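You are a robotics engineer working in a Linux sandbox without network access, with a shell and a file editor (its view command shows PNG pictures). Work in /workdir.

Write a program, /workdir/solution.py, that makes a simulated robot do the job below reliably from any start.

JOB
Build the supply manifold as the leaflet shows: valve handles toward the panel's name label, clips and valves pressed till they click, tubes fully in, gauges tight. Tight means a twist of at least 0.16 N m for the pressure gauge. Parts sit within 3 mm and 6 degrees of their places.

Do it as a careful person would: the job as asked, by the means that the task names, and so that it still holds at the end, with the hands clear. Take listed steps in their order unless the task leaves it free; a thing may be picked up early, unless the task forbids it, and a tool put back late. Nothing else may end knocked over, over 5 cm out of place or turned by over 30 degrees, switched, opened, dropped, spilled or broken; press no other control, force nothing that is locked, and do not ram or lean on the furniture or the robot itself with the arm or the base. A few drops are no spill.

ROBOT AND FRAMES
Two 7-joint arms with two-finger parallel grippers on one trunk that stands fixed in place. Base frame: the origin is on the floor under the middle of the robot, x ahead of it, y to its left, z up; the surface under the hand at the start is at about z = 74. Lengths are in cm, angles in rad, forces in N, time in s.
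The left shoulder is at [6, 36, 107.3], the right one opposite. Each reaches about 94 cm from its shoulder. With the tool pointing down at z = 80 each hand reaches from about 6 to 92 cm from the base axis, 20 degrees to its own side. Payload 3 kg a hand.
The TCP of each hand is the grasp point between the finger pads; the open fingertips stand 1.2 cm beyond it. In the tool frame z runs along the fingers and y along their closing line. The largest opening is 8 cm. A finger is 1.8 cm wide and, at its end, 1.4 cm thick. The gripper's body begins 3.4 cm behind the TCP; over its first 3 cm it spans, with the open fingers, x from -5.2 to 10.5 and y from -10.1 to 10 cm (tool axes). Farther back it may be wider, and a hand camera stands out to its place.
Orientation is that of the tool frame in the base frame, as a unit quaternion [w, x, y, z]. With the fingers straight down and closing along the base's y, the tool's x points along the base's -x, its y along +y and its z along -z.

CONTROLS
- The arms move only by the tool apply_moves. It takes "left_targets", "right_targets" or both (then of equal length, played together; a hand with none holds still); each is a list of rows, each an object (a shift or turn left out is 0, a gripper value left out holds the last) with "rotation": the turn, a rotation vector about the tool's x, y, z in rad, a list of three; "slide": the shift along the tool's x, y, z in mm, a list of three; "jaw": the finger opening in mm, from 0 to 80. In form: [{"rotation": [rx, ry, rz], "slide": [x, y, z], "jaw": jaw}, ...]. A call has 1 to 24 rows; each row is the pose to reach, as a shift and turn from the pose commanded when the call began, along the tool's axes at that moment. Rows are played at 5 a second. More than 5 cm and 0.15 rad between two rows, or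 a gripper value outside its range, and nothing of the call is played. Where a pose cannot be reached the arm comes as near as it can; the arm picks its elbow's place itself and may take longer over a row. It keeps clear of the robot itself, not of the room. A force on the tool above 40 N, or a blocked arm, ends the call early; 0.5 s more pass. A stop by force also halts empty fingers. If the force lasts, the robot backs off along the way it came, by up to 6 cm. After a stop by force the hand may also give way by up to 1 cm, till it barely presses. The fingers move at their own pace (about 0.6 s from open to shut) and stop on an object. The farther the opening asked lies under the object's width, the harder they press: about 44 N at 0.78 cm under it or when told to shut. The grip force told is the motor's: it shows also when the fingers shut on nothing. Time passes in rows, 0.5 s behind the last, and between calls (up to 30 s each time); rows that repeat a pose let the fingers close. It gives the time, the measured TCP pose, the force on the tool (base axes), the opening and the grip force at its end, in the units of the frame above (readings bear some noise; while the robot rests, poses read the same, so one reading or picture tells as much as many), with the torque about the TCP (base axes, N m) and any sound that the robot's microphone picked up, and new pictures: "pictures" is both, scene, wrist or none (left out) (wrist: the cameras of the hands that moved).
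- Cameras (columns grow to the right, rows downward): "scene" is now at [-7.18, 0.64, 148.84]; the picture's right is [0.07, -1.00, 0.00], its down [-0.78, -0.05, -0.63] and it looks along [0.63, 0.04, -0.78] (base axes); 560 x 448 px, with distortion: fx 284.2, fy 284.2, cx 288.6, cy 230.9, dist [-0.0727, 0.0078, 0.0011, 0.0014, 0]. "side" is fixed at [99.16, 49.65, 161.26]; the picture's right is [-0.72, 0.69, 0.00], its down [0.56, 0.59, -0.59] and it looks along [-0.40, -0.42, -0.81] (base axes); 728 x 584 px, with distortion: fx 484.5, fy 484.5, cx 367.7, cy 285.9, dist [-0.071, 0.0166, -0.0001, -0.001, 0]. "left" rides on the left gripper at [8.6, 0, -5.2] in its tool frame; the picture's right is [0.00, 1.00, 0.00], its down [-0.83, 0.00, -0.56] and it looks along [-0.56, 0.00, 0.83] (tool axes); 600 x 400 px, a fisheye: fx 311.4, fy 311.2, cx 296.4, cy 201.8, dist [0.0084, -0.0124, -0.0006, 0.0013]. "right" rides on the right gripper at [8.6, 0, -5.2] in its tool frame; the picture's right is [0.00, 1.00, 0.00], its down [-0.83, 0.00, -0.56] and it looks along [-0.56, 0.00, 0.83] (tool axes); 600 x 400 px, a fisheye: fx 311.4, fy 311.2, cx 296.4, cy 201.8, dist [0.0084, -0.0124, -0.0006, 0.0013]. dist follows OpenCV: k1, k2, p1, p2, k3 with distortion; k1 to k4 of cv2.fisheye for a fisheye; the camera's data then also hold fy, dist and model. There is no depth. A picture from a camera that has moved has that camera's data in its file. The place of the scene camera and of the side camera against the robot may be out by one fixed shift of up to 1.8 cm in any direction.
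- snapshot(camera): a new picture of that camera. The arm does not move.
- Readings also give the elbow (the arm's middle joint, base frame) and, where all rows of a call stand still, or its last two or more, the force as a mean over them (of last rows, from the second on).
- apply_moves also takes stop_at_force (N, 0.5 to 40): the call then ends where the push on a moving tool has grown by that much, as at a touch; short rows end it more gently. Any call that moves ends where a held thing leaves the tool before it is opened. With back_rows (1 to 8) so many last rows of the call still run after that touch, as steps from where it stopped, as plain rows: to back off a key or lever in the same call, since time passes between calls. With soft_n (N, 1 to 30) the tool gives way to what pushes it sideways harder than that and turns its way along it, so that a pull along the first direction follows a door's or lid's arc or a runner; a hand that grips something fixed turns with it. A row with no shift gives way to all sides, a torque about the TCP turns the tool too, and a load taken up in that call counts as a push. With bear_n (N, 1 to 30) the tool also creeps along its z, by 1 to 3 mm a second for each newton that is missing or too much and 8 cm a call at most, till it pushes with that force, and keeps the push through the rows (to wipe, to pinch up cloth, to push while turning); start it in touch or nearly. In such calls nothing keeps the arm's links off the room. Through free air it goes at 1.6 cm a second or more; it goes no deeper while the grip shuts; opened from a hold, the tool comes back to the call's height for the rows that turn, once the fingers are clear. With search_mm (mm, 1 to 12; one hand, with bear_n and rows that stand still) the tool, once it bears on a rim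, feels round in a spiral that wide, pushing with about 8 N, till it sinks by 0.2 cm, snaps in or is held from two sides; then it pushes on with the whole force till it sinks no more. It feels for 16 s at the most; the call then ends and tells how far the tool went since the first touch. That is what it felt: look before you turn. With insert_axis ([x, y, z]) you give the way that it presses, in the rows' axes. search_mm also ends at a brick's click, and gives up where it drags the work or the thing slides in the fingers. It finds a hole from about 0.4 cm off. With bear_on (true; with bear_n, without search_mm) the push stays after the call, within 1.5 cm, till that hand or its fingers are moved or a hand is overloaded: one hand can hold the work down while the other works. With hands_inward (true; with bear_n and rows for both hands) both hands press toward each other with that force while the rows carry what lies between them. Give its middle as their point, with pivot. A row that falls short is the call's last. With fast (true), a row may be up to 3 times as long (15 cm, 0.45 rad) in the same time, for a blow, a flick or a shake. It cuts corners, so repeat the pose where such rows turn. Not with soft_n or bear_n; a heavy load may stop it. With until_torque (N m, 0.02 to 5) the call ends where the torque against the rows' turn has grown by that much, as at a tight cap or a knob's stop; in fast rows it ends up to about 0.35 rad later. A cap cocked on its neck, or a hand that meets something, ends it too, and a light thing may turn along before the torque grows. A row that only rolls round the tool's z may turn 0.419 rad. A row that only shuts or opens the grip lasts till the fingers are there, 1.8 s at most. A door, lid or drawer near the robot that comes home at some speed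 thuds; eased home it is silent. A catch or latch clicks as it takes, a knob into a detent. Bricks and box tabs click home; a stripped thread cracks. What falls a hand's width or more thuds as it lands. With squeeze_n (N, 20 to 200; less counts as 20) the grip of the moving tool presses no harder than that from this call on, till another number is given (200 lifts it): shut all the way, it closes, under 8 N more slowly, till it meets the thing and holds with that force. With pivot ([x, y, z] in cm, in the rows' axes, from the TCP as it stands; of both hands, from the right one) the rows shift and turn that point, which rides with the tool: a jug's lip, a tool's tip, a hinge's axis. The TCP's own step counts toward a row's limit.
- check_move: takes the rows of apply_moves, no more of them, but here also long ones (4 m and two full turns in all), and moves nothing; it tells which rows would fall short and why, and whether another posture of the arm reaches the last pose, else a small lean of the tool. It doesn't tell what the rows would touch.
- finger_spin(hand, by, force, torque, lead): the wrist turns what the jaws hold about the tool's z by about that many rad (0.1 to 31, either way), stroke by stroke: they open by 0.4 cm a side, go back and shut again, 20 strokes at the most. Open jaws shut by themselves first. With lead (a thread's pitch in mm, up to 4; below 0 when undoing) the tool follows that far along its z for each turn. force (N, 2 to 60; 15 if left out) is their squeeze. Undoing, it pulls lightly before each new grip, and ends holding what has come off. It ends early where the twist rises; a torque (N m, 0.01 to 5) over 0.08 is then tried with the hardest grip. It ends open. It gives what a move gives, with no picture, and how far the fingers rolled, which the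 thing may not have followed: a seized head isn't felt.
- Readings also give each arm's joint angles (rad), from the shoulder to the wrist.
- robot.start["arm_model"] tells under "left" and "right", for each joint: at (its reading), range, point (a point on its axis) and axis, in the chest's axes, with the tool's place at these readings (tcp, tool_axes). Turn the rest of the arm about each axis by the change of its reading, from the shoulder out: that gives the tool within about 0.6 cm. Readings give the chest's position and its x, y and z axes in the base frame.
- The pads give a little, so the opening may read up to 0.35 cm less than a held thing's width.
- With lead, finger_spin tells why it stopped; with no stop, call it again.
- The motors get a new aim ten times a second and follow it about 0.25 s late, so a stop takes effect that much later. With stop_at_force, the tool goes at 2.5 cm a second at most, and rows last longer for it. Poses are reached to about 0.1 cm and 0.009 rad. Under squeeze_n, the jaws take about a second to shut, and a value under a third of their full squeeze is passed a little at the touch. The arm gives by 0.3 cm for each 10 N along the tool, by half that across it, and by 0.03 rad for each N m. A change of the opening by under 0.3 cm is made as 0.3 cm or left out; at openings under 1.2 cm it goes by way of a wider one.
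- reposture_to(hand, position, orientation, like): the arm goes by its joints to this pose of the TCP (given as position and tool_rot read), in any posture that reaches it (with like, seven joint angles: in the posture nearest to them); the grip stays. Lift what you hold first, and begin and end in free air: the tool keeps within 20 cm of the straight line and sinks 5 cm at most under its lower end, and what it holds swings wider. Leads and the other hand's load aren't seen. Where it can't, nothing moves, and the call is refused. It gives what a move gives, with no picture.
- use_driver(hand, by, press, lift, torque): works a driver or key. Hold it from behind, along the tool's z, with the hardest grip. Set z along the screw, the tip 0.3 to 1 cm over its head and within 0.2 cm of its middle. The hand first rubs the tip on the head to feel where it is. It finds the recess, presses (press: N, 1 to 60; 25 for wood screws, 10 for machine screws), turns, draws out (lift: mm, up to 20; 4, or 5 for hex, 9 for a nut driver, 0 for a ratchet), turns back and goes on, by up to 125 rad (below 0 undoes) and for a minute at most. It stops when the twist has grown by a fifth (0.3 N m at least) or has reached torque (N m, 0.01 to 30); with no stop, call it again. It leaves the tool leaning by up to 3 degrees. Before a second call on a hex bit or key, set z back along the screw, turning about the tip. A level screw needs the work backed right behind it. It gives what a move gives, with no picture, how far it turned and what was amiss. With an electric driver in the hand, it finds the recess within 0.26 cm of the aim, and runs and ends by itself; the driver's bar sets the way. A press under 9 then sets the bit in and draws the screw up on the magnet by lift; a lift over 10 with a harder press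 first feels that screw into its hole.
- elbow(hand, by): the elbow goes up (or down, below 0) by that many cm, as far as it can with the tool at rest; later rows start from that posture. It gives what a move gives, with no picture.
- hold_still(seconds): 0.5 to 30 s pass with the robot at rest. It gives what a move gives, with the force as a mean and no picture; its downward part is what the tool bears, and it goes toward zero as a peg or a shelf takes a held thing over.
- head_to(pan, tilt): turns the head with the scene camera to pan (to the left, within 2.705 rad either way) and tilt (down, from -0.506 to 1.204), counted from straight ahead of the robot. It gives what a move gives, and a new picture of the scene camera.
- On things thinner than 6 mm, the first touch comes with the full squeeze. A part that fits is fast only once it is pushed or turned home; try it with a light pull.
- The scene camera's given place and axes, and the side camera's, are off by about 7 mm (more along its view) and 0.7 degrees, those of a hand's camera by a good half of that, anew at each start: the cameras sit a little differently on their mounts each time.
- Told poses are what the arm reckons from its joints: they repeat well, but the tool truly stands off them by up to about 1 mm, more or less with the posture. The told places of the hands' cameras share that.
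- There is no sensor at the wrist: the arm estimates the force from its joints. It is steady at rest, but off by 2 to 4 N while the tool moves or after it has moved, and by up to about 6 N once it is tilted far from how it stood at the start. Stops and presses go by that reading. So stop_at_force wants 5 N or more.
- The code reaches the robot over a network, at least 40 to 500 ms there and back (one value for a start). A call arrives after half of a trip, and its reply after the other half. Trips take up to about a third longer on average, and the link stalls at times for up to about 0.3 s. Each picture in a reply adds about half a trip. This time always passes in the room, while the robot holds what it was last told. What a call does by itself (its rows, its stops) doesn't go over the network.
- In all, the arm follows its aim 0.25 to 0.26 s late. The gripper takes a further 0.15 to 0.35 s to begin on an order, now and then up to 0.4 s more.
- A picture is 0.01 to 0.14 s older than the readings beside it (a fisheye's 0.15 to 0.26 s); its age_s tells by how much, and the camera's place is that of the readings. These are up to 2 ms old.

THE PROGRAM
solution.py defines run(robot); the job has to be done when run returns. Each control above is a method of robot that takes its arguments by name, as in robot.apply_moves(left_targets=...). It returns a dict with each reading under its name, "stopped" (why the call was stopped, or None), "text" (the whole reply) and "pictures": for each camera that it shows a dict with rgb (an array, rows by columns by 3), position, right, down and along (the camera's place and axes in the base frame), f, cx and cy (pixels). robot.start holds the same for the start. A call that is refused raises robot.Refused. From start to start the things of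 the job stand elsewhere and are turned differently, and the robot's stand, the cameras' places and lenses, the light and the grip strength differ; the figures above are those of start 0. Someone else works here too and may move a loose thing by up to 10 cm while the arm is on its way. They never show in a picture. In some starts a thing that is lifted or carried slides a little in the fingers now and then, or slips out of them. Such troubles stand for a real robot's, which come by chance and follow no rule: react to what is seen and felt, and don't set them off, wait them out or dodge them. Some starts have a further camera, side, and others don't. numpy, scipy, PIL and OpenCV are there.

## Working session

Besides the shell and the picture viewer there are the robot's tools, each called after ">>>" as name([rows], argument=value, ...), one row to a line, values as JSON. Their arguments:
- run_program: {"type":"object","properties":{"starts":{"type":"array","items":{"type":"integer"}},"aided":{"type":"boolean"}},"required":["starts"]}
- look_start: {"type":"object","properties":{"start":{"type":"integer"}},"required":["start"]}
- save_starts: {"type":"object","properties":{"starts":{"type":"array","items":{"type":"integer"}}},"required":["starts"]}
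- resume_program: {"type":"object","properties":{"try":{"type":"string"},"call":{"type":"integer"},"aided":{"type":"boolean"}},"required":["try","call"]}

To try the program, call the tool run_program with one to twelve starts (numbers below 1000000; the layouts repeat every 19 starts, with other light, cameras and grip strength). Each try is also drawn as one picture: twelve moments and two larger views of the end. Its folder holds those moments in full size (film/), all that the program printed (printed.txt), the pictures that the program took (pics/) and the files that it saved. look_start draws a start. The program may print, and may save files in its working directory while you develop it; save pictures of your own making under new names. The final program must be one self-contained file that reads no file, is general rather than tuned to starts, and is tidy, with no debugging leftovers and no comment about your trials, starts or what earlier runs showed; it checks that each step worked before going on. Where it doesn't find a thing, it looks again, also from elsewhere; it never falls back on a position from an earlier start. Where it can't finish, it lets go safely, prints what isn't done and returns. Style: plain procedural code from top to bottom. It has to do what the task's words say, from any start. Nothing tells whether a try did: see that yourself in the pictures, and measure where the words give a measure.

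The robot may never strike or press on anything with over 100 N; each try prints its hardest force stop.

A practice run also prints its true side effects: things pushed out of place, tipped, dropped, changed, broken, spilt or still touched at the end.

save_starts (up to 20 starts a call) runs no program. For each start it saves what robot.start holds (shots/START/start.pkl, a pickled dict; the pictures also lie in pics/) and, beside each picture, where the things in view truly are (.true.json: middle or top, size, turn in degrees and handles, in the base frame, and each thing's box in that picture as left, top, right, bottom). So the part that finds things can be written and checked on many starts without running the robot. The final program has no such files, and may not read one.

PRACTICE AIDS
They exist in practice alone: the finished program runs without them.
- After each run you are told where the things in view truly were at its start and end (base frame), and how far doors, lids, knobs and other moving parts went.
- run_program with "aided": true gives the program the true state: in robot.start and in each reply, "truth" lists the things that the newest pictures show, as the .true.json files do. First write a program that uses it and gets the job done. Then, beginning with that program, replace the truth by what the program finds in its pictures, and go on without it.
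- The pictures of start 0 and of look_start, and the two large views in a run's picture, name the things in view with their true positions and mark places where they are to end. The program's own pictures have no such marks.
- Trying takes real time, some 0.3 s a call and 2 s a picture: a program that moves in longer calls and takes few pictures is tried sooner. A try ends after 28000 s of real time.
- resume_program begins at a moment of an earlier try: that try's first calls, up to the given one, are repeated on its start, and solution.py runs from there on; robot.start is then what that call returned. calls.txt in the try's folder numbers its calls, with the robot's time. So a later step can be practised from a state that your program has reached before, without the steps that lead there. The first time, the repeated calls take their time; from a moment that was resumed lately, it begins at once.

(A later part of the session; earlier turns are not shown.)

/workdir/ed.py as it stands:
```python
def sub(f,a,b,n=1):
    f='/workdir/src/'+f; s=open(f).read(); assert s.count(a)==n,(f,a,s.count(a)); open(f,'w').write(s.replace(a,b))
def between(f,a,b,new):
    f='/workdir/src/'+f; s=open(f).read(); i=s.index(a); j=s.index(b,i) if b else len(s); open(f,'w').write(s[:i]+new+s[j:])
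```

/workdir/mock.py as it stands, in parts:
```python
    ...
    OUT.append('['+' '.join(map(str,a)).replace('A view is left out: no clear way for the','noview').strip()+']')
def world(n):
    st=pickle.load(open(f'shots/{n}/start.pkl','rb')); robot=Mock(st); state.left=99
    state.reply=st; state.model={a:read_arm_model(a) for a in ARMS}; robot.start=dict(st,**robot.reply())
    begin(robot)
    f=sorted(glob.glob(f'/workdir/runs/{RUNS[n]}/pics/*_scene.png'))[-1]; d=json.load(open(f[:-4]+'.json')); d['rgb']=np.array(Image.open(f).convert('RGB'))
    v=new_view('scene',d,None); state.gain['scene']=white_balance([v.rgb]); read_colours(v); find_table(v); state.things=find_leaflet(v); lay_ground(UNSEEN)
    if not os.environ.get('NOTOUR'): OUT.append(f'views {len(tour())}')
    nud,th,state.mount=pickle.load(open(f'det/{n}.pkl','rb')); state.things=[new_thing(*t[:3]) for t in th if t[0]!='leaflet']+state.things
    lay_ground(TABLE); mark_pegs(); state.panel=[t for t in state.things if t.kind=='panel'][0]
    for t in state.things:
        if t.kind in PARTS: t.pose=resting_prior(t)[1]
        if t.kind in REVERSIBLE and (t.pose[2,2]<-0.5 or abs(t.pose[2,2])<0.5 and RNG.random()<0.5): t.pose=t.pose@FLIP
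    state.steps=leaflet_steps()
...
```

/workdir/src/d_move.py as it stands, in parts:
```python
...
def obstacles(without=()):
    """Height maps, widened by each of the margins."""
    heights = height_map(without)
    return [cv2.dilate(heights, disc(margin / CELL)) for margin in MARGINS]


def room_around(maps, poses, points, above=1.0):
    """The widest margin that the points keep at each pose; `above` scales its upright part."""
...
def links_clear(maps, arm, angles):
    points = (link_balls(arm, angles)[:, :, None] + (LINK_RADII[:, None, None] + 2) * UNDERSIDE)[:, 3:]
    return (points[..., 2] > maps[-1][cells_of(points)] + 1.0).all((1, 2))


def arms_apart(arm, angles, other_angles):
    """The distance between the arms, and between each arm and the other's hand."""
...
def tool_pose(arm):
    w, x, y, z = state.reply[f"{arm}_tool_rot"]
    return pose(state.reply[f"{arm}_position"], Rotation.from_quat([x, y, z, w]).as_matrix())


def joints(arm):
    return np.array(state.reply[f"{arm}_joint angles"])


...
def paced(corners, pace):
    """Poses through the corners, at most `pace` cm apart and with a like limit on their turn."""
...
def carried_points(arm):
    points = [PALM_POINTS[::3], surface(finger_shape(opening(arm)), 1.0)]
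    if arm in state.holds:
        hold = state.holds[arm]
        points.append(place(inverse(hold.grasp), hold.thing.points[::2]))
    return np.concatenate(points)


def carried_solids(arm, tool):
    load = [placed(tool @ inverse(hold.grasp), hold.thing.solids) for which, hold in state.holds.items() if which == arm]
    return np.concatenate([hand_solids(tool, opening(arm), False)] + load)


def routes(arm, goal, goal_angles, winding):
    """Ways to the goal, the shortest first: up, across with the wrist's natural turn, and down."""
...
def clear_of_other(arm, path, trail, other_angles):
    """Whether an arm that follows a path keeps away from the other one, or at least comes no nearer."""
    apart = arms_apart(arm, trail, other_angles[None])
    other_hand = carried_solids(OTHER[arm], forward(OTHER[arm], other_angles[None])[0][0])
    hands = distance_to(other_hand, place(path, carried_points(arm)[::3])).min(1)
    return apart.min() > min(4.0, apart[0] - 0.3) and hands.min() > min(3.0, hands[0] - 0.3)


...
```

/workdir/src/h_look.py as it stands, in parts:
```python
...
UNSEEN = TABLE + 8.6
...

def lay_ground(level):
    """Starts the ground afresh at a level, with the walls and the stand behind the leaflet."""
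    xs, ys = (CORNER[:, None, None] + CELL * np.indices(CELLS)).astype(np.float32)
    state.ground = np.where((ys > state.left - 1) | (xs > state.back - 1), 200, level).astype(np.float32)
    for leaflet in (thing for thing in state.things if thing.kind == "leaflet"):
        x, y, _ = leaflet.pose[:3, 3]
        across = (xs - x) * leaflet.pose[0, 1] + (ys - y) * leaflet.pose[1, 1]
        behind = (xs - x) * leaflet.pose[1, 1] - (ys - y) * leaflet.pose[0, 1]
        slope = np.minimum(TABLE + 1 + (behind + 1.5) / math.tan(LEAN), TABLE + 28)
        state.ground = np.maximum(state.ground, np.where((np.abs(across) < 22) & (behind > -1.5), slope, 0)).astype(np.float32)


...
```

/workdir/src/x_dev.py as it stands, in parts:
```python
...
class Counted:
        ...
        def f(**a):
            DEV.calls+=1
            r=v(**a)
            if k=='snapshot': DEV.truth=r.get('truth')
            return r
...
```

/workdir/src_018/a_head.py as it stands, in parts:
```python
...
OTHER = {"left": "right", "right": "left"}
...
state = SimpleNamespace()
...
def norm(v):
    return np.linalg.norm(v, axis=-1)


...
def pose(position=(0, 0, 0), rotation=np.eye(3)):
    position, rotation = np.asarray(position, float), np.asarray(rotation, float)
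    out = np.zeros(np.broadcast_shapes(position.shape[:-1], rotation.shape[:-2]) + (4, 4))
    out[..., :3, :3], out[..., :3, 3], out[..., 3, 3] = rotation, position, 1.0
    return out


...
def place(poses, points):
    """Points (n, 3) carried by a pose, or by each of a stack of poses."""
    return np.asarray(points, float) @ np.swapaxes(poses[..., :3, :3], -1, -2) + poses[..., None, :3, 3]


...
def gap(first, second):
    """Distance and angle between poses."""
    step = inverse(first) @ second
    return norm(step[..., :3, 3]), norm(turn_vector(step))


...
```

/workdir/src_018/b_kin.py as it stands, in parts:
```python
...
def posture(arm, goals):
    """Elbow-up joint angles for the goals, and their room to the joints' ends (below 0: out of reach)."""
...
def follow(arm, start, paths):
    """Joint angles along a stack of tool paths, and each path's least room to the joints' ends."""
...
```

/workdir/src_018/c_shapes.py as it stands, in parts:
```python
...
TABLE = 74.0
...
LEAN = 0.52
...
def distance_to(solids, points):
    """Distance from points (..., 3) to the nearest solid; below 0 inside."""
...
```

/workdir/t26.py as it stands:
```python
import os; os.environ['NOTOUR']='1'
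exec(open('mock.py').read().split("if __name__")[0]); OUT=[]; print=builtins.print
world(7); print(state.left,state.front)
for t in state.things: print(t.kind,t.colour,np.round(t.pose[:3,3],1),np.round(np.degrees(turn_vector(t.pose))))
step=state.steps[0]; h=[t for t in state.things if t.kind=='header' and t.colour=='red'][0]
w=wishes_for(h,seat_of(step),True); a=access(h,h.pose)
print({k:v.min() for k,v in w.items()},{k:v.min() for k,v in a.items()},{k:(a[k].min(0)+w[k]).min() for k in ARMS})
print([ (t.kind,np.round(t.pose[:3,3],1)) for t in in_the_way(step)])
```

```bash
cd /workdir; export OMP_NUM_THREADS=1 OPENBLAS_NUM_THREADS=1; sed -i "s/for t in th if t\[0\]!='leaflet'\]+state.things/for t in th]/" mock.py; python3 t26.py | tail -3; python3 t26.py | grep leaf; grep -A3 '^survey' runs/018_start197/log.txt | cut -c1-200; grep -m1 plan_step runs/018_start197/log.txt; sed -n 1,120p src/f_find.py
```

```text
clip None [ 62.2 -33.6  75.4] [ 0.  0. 70.]
{'left': inf, 'right': 1.699838607424053} {'left': 0.08853500414248382, 'right': inf} {'left': inf, 'right': inf}
[]
leaflet None [ 85.8 -15.5  74.3] [-0. 30.  1.]
survey: cpu 28 lacking {}
   leaflet None [ 85.77 -15.53  74.29] r[-0.4 29.7  1.6] 0.00
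   panel None [ 72.04 -12.65  74.15] r[ -0.    0.  -87.7] 0.87
   board None [ 67.43 -44.26  74.  ] r[-0.2  0.1 94.2] 0.79
plan_step: 0.6s cost 6.1 header at [67.84 33.62 76.35] r[   0.2    0.1 -171.3] left w2.90 grasp [-0.3  0.   0.8] r[180.   0.   0.] lean 0 way None mounting False goal [ 55.5  -10.    75.45] r[ 0.   0.  98.7]
# ---------------------------------------------------------------- finding things

def find_table(view):
    """Finds the green table top in a picture from the head; there are walls at its left and behind it."""
    xs, ys = np.meshgrid(np.arange(15, 150.0), np.arange(-115, 115.0), indexing="ij")
    spots = project(view, np.stack([xs, ys, np.full_like(xs, TABLE)], -1))
    red, green, _ = np.moveaxis(sample(cv2.blur(view.light, (3, 3)), *spots), -1, 0)
    patches = ndimage.label(ndimage.binary_opening((sample(view.shares[..., 0], *spots) > 90) & (green > 1.15 * red)))[0]
    top = (patches > 0) & (np.bincount(patches.ravel())[patches] > 400)
    if top.sum() < 3000:
        return False
    state.front, state.back = xs[top.sum(1) > 20][0, 0], xs[top].max()
    state.right, state.left = ys[0, top.sum(0) > 20][[0, -1]]
    state.middle = (state.left + state.right) / 2
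    state.table = np.array([box(((state.front + state.back) / 2, state.middle, TABLE - 1),
                                (state.back - state.front, state.left - state.right, 2), "green")], SOLID)
    return True


def find_leaflet(view):
    """Finds the white leaflet, which leans back on its stand, in a picture from the head."""
    rim = np.array([(0, side, height) for side in (-21, 21) for height in np.linspace(2, 28, 8)]
                   + [(0, side, height) for side in np.linspace(-19, 19, 10) for height in (0, 30)])
    inward = np.where(np.abs(rim[:, 1:2]) > 20, -np.sign(rim[:, 1:2]) * Y, np.sign(15 - rim[:, 2:]) * Z)
    white = cv2.GaussianBlur(view.shares[..., COLOURS.index("white")], (0, 0), 1)
    spots = shift(*np.meshgrid(np.arange(state.front + 20, state.back - 10), state.middle + np.arange(-40, 41)), TABLE)
    found = []
    for yaw in turn(Z, np.linspace(-0.5, 0.5, 21)):
        poses = spots.reshape(-1, 4, 4) @ yaw @ turn(Y, LEAN)
        inner, outer = (sample(white, *project(view, place(poses, rim + way * inward))).mean(1) for way in (1, -1.5))
        found.append(((inner - outer).max(), poses[(inner - outer).argmax()]))
    contrast, where = max(found, key=lambda entry: entry[0])
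    return [new_thing("leaflet", None, where)] if contrast > 60 else []


VOXEL = 0.4
SIGHTS = [Z] + [(turn(Z, step * math.pi / 3 + lean) @ turn(Y, lean))[:3, 2] for lean in (0.4, 0.7) for step in range(6)]


def evidence(views):
    """For a grid of places over the table, how often the views show each material there."""
    corner = np.array([state.front - 3, state.right, TABLE + VOXEL / 2])
    counts = (155, int((state.left - state.right) / VOXEL), 23)
    grid = (corner + VOXEL * np.stack(np.indices(counts), -1)).astype(np.float32).reshape(-1, counts[2], 3)
    shares = np.zeros((len(grid), counts[2], len(COLOURS)), np.float32)
    for view in views:
        distance = norm(grid[:, 5] - camera_pose(view)[:3, 3])
        free = open_pixels(view)
        near = np.nonzero((distance < 58) & (sample(free, *project(view, grid[:, 5].reshape(counts[:2] + (3,)))).ravel() > 0))[0]
        shown = view.shares * free[..., None]
        for part in np.array_split(near, 3) if len(near) > 2 else ():
            weight = (30 / np.maximum(distance[part], 25)).astype(np.float32) ** 2
            shares[part] += sample(shown, *project(view, grid[part])) * weight[:, None, None]
    seen = shares.sum(2) / 255
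    shares = np.moveaxis(shares / (255 * (seen + 0.1)[..., None]), -1, 0).reshape(-1, *counts)
    return SimpleNamespace(corner=corner, shares=np.ascontiguousarray(shares), seen=seen.reshape(counts))


def flat_guesses(volume, kind):
    """Poses at which a wooden slab's rim stands out from the green table, the likeliest first."""
    half = shape_of(kind, None)["solids"]["half"][0]
    green, wood = volume.shares[:2, :, :, int(2 * half[2] / VOXEL)]
    offsets = VOXEL * np.stack(np.mgrid[-55:56, -55:56], -1)
    yaws, scores = turn(Z, np.arange(0, math.pi, 0.04)), []
    for yaw in yaws:
        beyond = (np.abs(offsets @ yaw[:2, :2]) - half[:2]).max(-1)
        kernel = -np.sign(beyond) * (np.abs(beyond) < 1.5)
        scores.append(cv2.filter2D(wood - green, -1, kernel / np.abs(kernel).sum()))
    best, scores = np.argmax(scores, 0), np.max(scores, 0)
    peaks = np.argwhere((scores == ndimage.maximum_filter(scores, 9)) & (scores > 0.15))
    for cell in sorted(map(tuple, peaks), key=lambda cell: -scores[cell]):
        for flip in ROUND[::12]:
            yield shift(*volume.corner[:2] + VOXEL * np.array(cell), TABLE) @ yaws[best[cell]] @ flip, scores[cell]


def resting_poses(kind):
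    """The ways that a thing may stand or lie on the table, on a board, across its edge or on the panel."""
    lying, levels = turn(X, math.pi / 2), (0, BOARD / 2, BOARD, PANEL)
    turns = {"header": turn(X, np.array([0, 0.5, -0.5, math.pi / 2, -math.pi / 2])),
             "clip": [np.eye(4), turn(X, 0.3), turn(Y, 0.5), turn(Y, math.pi / 2)],
             "gauge": [np.eye(4), turn(X, math.pi), lying, turn(X, 1.0)],
             "valve": [np.eye(4), *turn(Y, math.pi / 2) @ turn(Z, np.array([0.5, 0.1, -0.4, -1.0, -1.57]))],
             "tube": [np.eye(4), lying]}[kind]
    lowest = [place(turned, shape_of(kind, "red")["dense"])[:, 2].min() for turned in turns]
    return [moved(turned, (TABLE + level - low) * Z) for turned, low in zip(turns, lowest) for level in levels]


@functools.lru_cache(None)
def signatures(kind, colour):
    """For each resting pose and each material: places round the thing, and the evidence to expect there."""
    shape, chance, found = shape_of(kind, colour), np.random.default_rng(0), []
    for rest in resting_poses(kind):
        solids, marks = placed(rest, shape["solids"]), {}
        for material in set(solids["colour"]) - {len(COLOURS) - 1}:
            points = surface(solids[solids["colour"] == material], 2 * shape["spacing"])
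            points = points[(points[:, 2] > TABLE) & (points[:, 2] < TABLE + 8.5)]
            if len(points):
                points = chance.choice(points, 96) + chance.normal(0, [0.7, 0.7, 0.4], (96, 3)) * shape["spacing"] * 4
                points[:, 2] = TABLE + VOXEL * (np.clip((points[:, 2] - TABLE) // VOXEL, 0, 22) + 0.5)
                first = [cast(solids, points + 40 * sight, np.tile(-sight, (96, 1)))[1] for sight in SIGHTS]
                expected = np.mean([(index >= 0) & (solids["colour"][index] == material) for index in first], 0)
                if expected.std() > 0.08:
                    marks[material] = points, expected.astype(np.float32)
        found.append((rest, marks))
    return found


def agreement(observed, expected):
    """Concordance of each row with the expected values: 1 when alike, 0 when unrelated."""
    mean = observed.mean(1)
    spread = (observed * observed).mean(1) - mean ** 2 + expected.var() + (mean - expected.mean()) ** 2
    return 2 * (observed @ (expected - expected.mean())) / len(expected) / spread


def guesses(volume, kind, colour, taken):
    """Poses at which the evidence looks like the thing, the likeliest first; `taken` marks places to pass over."""
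    size = shape_of(kind, colour)["size"]
    stride = 1 if size < 8 else 2
    yaws = turn(Z, np.linspace(0, 2 * math.pi, math.ceil(6.3 * size), endpoint=False))
    counts = volume.seen.shape
```

```bash
cd /workdir; export OMP_NUM_THREADS=1 OPENBLAS_NUM_THREADS=1; cat > e.py <<'EOF'
from ed import *
sub('h_look.py','def lay_ground(level):','def lay_ground(level, doubt):')
sub('h_look.py','''(xs - x) * leaflet.pose[1, 1] - (ys - y) * leaflet.pose[0, 1]
        slope = np.minimum(TABLE + 1 + (behind + 1.5) / math.tan(LEAN), TABLE + 28)
        state.ground = np.maximum(state.ground, np.where((np.abs(across) < 22) & (behind > -1.5), slope, 0)).astype(np.float32)''',
'''(xs - x) * leaflet.pose[1, 1] - (ys - y) * leaflet.pose[0, 1] + doubt
        slope = np.minimum(TABLE + 1 + behind / math.tan(LEAN), TABLE + 27 + doubt)
        state.ground = np.maximum(state.ground, np.float32(slope * (np.abs(across) < 21 + doubt) * (behind > 0)))''')
sub('h_look.py','lay_ground(UNSEEN)','lay_ground(UNSEEN, 2.0)')
sub('h_look.py','lay_ground(TABLE)','lay_ground(TABLE, 0.4)')
EOF
python3 e.py; sed -i 's/lay_ground(UNSEEN)/lay_ground(UNSEEN,2.0)/; s/lay_ground(TABLE)/lay_ground(TABLE,0.4)/' mock.py
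cat > allmock.sh <<'EOF'
export OMP_NUM_THREADS=1 OPENBLAS_NUM_THREADS=1; (python3 mock.py 0 1 2 3 4 5 6 7 8 9 > a.txt 2>&1 & python3 mock.py 10 11 12 13 14 15 16 17 18 >b.txt 2>&1; wait); cat a.txt b.txt | sed 's/Setback: //g; s/no clear way for the/noway/g'
EOF
timeout 570 sh allmock.sh || cat a.txt b.txt
```

```text
0 63s t908 rep26 wall4.5 ap5.7 room0.05 views 30 hL7/15h2.6 cL6/0 vL6/16h2.2 vL9/16h1.3 tL10/0>(48,46) tR11/0>(48,-47) vL7/16h1.9 vL7/15h1.9 vR8/16h1.8 vR10/1h1.4
1 52s t825 rep20 wall2.8 ap5.4 room0.09 views 30 tL9/30>(49,48) cL7/30h2.6 vL6/15h2.4 vL6/18h2.2 vL10/32h1.4 vR9/16h1.6
2 47s t754 rep26 wall5.2 ap4.4 room0.03 views 30 vL6/17h3.3 vL6/16h2.3 vL8/6h2.5 vR9/24h1.4
3 49s t858 rep19 wall20.5 ap4.1 room-1.00 views 30 cR6/0>(66,-36) cR7/15>(66,-36) vR10/31h1.3 vL7/15h3.5 vR9/17h1.6 [OUT OF RANGE right [ 0.88  0.25 -0.53  2.67  1.74  0.19 -1.64] [ 44. -30.  81.]] [Setback: no clear way for the left hand] [Setback: no clear way for the left hand] [Setback: no clear way for the left hand] vL9/46>(47,30)
4 111s t481 rep17 wall8.4 ap7.9 room0.16 views 28 hR5/15 vR10/0>(57,-42) tR10/0>(72,-41) tL11/15>(57,56) vR11/13>(57,-58) tR10/0>(68,-54) tL11/0>(63,-12) tR10/0>(69,-12) tR10/0>(58,-11) tR10/0>(69,-12) tR10/0>(58,-11) tR10/0>(69,-12) tR10/0>(58,-11) tR10/0>(69,-12) tR10/0>(58,-11) FAILED 2
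5 49s t883 rep31 wall10.8 ap4.2 room0.13 views 30 cL7/0>(63,56) tR7/0>(54,-49) vL6/8h2.9 vL8/18h2.2 tL10/0>(54,50) vL9/6h3.3 vR7/19h2.1 vR8/45>(54,32)
6 112s t1018 rep32 wall5.2 ap4.1 room0.03 views 30 cR10/0 tR10/0>(41,-32) cR6/0>(44,-46) tR9/30>(54,-38) vR7/14h2.5 [Setback: no clear way for the right hand] vL7/0h2.5 vR8/14h1.6 [Setback: no clear way for the right hand] vL9/8h2.1 [Setback: no clear way for the left hand] vL10/3h3.5 vR10/14h2.5 [Setback: no clear way for the right hand] vL10/28h3.2 [Setback: no clear way for the left hand] vR10/14h1.6 [Setback: no clear way for the right hand] vR10/14h1.3 [Setback: no clear way for the right hand] vL10/14h1.6 vR6/16h1.9 vR9/5h1.4 vR9/32h1.5
10 77s t1033 rep29 wall11.6 ap3.8 room-0.02 views 30 tL8/0>(47,41) gR5/0h1.9 vL5/1h2.1 vL6/3h2.5 vL10/18>(70,48) vL6/10h2.4 vR7/3h2.8 vR10/31h1.3 tR10/0>(47,23) vR8/10h1.5 [OUT OF RANGE left [-0.94 -1.33  1.61  2.39 -0.72 -0.6   0.46] [ 45. -10.  95.]] [OUT OF RANGE left [-0.92 -1.24  1.56  2.38 -0.8  -0.57  0.45] [ 45. -10.  98.]] [Setback: no clear way for the left hand] [Setback: no clear way for the left hand] [noview right hand]
11 59s t854 rep22 wall13.6 ap4.8 room0.06 views 30 cL7/0 vL6/5h2.5 vL7/16h1.9 tL10/0>(46,-16) vL7/16h2.9 vL10/31h1.5 tR10/0>(46,-16) vR10/4h1.4
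12 79s t1009 rep24 wall10.5 ap5.0 room0.17 views 30 vR8/4>(52,19) gL5/0h2.4 vL6/7h2.5 vR7/45 tL10/0>(62,19) tR11/15>(52,-38) vL6/1h3.5 vR6/24h3.2 vL7/4h2.5 tR11/0>(54,19) tR11/15>(68,19) vR8/31>(58,-36)
13 36s t842 rep28 wall10.0 ap6.4 room0.05 views 28 hR5/15 gL6/15h1.9 gR5/15>(58,-12) vL7/34 vL9/28h1.5 vL9/6h1.4
Traceback (most recent call last):
  File "/workdir/mock.py", line 63, in <module>
    OUT=[]; t0=time.time(); world(n); r=state.robot
                            ~~~~~^^^
  File "/workdir/mock.py", line 54, in world
    if not os.environ.get('NOTOUR'): OUT.append(f'views {len(tour())}')
                                                             ~~~~^^
  File "/workdir/src/h_look.py", line 67, in tour
    travel(arm, rest_pose(arm))
    ~~~~~~^^^^^^^^^^^^^^^^^^^^^
  File "/workdir/src/d_move.py", line 260, in travel
    raise failure(arm, goal, f"no clear way for the {arm} hand")
Setback: no clear way for the left hand
```

```bash
cd /workdir; export OMP_NUM_THREADS=1 OPENBLAS_NUM_THREADS=1; cat >> mock.py <<'EOF'
EOF
python3 - <<'EOF'
s=open('/workdir/mock.py').read()
s=s.replace("def world(n):",'''_failure=failure
def failure(arm,where,message):
    if V:
        import traceback
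        maps=obstacles(); angles,room=posture(arm,where[None]); P=builtins.print
        P('  FAIL',message,[f.name for f in traceback.extract_stack()[-5:-1]],'from',np.round(tool_pose(arm)[:3,3]),np.round(joints(arm),2),'to',np.round(where[:3,3]),np.round(angles[0],2),np.round(room,2),'holds',list(state.holds),'other',np.round(tool_pose(OTHER[arm])[:3,3]))
        paths=routes(arm,where,angles[0],False); trails,rooms=follow(arm,joints(arm),paths); pts=carried_points(arm); why=[]
        for path,trail,r in zip(paths,trails,rooms):
            fine=paced(path,1.2); lifting=np.min([norm(fine[:,:2,3]-end[:2,3])+gap(fine,end)[1]*10 for end in path[[0,-1]]],0)
            why.append('J'*int(r<=0.02)+'H'*int(not (room_around(maps,fine,pts)>=np.minimum(lifting-0.2,2)).all())+'L'*int(not links_clear(maps,arm,trail[3:]).all())+'O'*int(not clear_of_other(arm,path,trail,joints(OTHER[arm]))))
        P('     ',' '.join(why),'goal apart',arms_apart(arm,angles,joints(OTHER[arm])[None]).round(1),'hands',distance_to(carried_solids(OTHER[arm],tool_pose(OTHER[arm])),place(where,pts)).min().round(1),'room',room_around(maps,np.array([tool_pose(arm),where]),pts))
    return _failure(arm,where,message)
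def world(n):''')
open('/workdir/mock.py','w').write(s)
EOF
(V=1 timeout 500 python3 mock.py 6 14 > a.txt 2>&1 & V=1 timeout 500 python3 mock.py 3 10 >b.txt 2>&1; wait); cat a.txt b.txt | grep -v '^  File\|^    [a-zA-Z~^ ]*(' | cut -c1-330
```

```text
  FAIL no clear way for the left hand ['advance', 'bring_within_grasp', 'hand_over', 'travel'] from [34. 48. 80.] [ 0.58  0.15 -0.7   2.92  1.11  0.11 -2.67] to [55. 15. 93.] [ 0.31  0.27  0.    2.08  0.35  1.06 -1.54] [0.96] holds ['left'] other [48.  6. 90.]
      HO JHO JHO HO JO JO JHO JO JO JO JO JO JO JO JO JO JO JO JO JO JO goal apart [-1.3] hands -1.4 room [1. 2.]
  FAIL no clear way for the right hand ['accomplish', 'advance', 'pick', 'travel'] from [ 54.   4. 100.] [ 0.49  0.29  0.23  1.86 -0.08  0.99 -1.35] to [34. 39. 90.] [ 1.25  0.86  0.    1.3  -0.55  0.71 -2.24] [0.68] holds [] other [ 36.  38. 110.]
      O O O O O O O O O O O O O O O O O O O O JO goal apart [-2.6] hands -0.3 room [2. 2.]
6 71s t973 rep32 wall13.0 ap4.1 room-1.00 views 30 cR10/0 tR10/0>(41,-32) cR6/0>(44,-46) tR9/30>(54,-38) vL7/0h2.5 vL10/3h3.5 [OUT OF RANGE left [ 0.6   0.15 -0.72  2.92  1.14  0.11 -2.69] [34. 48. 80.]] [Setback: no clear way for the left hand] vR8/28h1.9 [Setback: no clear way for the right hand] vL10/28h2.2 vR6/5h2.5 vR9/5h1.
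  FAIL no clear way for the left hand ['world', 'tour', 'look_from', 'travel'] from [ 36.  38. 110.] [ 0.23 -0.86 -0.25  2.71 -0.19  1.28  0.12] to [ 61.  19. 108.] [0.28 0.21 0.   1.72 0.07 1.45 0.26] [1.1] holds [] other [ 36. -38. 110.]
      L L L L L L L L L L L L L L L L L L L L L goal apart [40.2] hands 41.4 room [2. 2.]
  FAIL no clear way for the left hand ['world', 'tour', 'look_from', 'travel'] from [ 36.  38. 110.] [ 0.23 -0.86 -0.25  2.71 -0.19  1.28  0.12] to [ 62.  -3. 107.] [0.6  0.55 0.   1.26 0.03 1.48 0.19] [0.64] holds [] other [ 36. -38. 110.]
      L L L L L L L L L L L L L L L L L L L L L goal apart [23.] hands 23.3 room [2. 2.]
  FAIL no clear way for the left hand ['world', 'tour', 'look_from', 'travel'] from [ 36.  38. 110.] [ 0.23 -0.86 -0.25  2.71 -0.19  1.28  0.12] to [ 59. -13.  96.] [0.72 0.64 0.   1.42 0.11 1.08 1.57] [0.51] holds [] other [ 36. -38. 110.]
      L L L L L L L L L L L L L L L L L L L L L goal apart [13.] hands 17.5 room [2. 2.]
  FAIL no clear way for the left hand ['world', 'tour', 'look_from', 'travel'] from [ 36.  38. 110.] [ 0.23 -0.86 -0.25  2.71 -0.19  1.28  0.12] to [57. -7. 96.] [0.69 0.5  0.   1.63 0.05 1.1  0.46] [1.01] holds [] other [ 36. -38. 110.]
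      L L L L L L L L L L L L L L L L L L L L L goal apart [15.8] hands 18.9 room [2. 2.]
  FAIL no clear way for the left hand ['world', 'tour', 'look_from', 'travel'] from [ 36.  38. 110.] [ 0.23 -0.86 -0.25  2.71 -0.19  1.28  0.12] to [63. -2. 96.] [ 0.61  0.54  0.    1.57 -0.09  1.09 -0.85] [0.95] holds [] other [ 36. -38. 110.]
      L L L L L L L L L L L L L L L L L L L L L goal apart [20.5] hands 25.1 room [2. 2.]
  FAIL no clear way for the left hand ['world', 'tour', 'look_from', 'travel'] from [ 36.  38. 110.] [ 0.23 -0.86 -0.25  2.71 -0.19  1.28  0.12] to [69. -6. 96.] [ 0.6   0.74  0.    1.27 -0.09  1.08 -2.16] [0.65] holds [] other [ 36. -38. 110.]
      L L L L L L L L L L L L L L L L L L L L L goal apart [20.6] hands 29.8 room [2. 2.]
  FAIL no clear way for the left hand ['world', 'tour', 'look_from', 'travel'] from [ 36.  38. 110.] [ 0.23 -0.86 -0.25  2.71 -0.19  1.28  0.12] to [72. 24. 98.] [ 0.18  0.44  0.    1.71 -0.02  0.94 -2.81] [0.84] holds [] other [ 36. -38. 110.]
      L L L L L L L L L L L L L L L L L L L L L goal apart [44.5] hands 51.6 room [2. 2.]
  FAIL no clear way for the left hand ['world', 'tour', 'look_from', 'travel'] from [ 36.  38. 110.] [ 0.23 -0.86 -0.25  2.71 -0.19  1.28  0.12] to [67. 31. 98.] [ 0.1   0.3   0.    1.93 -0.06  0.9  -1.87] [1.11] holds [] other [ 36. -38. 110.]
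      L L L L L L L L L L L L L L L L L L L L L goal apart [46.7] hands 58.7 room [2. 2.]
  FAIL no clear way for the left hand ['world', 'tour', 'look_from', 'travel'] from [ 36.  38. 110.] [ 0.23 -0.86 -0.25  2.71 -0.19  1.28  0.12] to [59. 30. 98.] [ 0.12  0.1   0.    2.19 -0.05  0.88 -0.85] [0.84] holds [] other [ 36. -38. 110.]
      L L L L L L L L L L L L L L L L L L L L L goal apart [45.9] hands 51.1 room [2. 2.]
  FAIL no clear way for the left hand ['world', 'tour', 'look_from', 'travel'] from [ 36.  38. 110.] [ 0.23 -0.86 -0.25  2.71 -0.19  1.28  0.12] to [56. 23. 98.] [0.25 0.04 0.   2.27 0.02 0.88 0.24] [0.77] holds [] other [ 36. -38. 110.]
      L L L L L L L L L L L L L L L L L L L L L goal apart [39.9] hands 43.0 room [2. 2.]
  FAIL no clear way for the left hand ['world', 'tour', 'look_from', 'travel'] from [ 36.  38. 110.] [ 0.23 -0.86 -0.25  2.71 -0.19  1.28  0.12] to [59. 16. 98.] [0.35 0.18 0.   2.09 0.06 0.88 1.31] [0.77] holds [] other [ 36. -38. 110.]
      L L L L L L L L L L L L L L L L L L L L L goal apart [35.3] hands 38.3 room [2. 2.]
  FAIL no clear way for the left hand ['world', 'tour', 'look_from', 'travel'] from [ 36.  38. 110.] [ 0.23 -0.86 -0.25  2.71 -0.19  1.28  0.12] to [76. 19. 96.] [0.22 0.94 0.   0.86 0.06 1.63 0.21] [0.24] holds [] other [ 36. -38. 110.]
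      L L L L L L L L L L L L L L L JL JL JL JL JL JL goal apart [43.2] hands 52.4 room [2. 2.]
  FAIL no clear way for the left hand ['world', 'tour', 'look_from', 'travel'] from [ 36.  38. 110.] [ 0.23 -0.86 -0.25  2.71 -0.19  1.28  0.12] to [65. 33. 96.] [0.04 0.52 0.   1.57 0.02 1.5  0.04] [0.95] holds [] other [ 36. -38. 110.]
      L L L L L L L L L L L L L L L L L L L L L goal apart [47.] hands 57.7 room [2. 2.]
  FAIL no clear way for the left hand ['world', 'tour', 'look_from', 'travel'] from [ 36.  38. 110.] [ 0.23 -0.86 -0.25  2.71 -0.19  1.28  0.12] to [51. 23. 96.] [0.24 0.16 0.   2.12 0.11 1.31 0.19] [0.92] holds [] other [ 36. -38. 110.]
      L L L L L L L L L L L L L L L L L L L L L goal apart [40.6] hands 43.0 room [2. 2.]
  FAIL no clear way for the left hand ['world', 'tour', 'look_from', 'travel'] from [ 36.  38. 110.] [ 0.23 -0.86 -0.25  2.71 -0.19  1.28  0.12] to [59.  9. 96.] [0.41 0.5  0.   1.6  0.18 1.45 0.35] [0.98] holds [] other [ 36. -38. 110.]
      L L L L L L L L L L L L L L L L L L L L L goal apart [32.3] hands 34.8 room [2. 2.]
  FAIL no clear way for the left hand ['<module>', 'world', 'tour', 'travel'] from [ 36.  38. 110.] [ 0.23 -0.86 -0.25  2.71 -0.19  1.28  0.12] to [ 36.  38. 110.] [-0.07 -0.83  0.    2.72  0.    1.26 -0.07] [0.32] holds [] other [ 36. -38. 110.]
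      L L L L L L L L L L L L L L L L L L L L L goal apart [45.4] hands 55.0 room [2. 2.]
Traceback (most recent call last):
Setback: no clear way for the left hand
3 52s t800 rep23 wall16.1 ap4.1 room0.05 views 30 cR6/0>(66,-36) cR7/15>(66,-36) vR10/31h1.3 vR6/17h2.3 vR7/5h2.3 vR6/1h2.1
  FAIL no clear way for the left hand ['advance', 'mount', 'line_up', 'travel'] from [ 45. -10.  95.] [-0.94 -1.27  1.64  2.4  -0.65 -0.57  0.36] to [65.  5. 91.] [ 0.53  0.45  0.    2.03  0.84  0.25 -1.16] [0.83] holds ['left'] other [ 36. -38. 110.]
      JHL JHL JHL JH JH JH JH JH JHL JHL JHL JH JHL J JHL J J J J J J goal apart [28.5] hands 34.4 room [2. 2.]
10 68s t988 rep26 wall11.6 ap3.8 room0.01 views 30 tL8/0>(47,41) gR5/0h1.9 vL6/15h2.1 vL6/3h2.5 vL10/18>(70,48) vL6/10h2.4 vR6/3h2.8 vR9/31h1.5 tR10/0>(47,23) vR8/10h1.5 [Setback: no clear way for the left hand]
```

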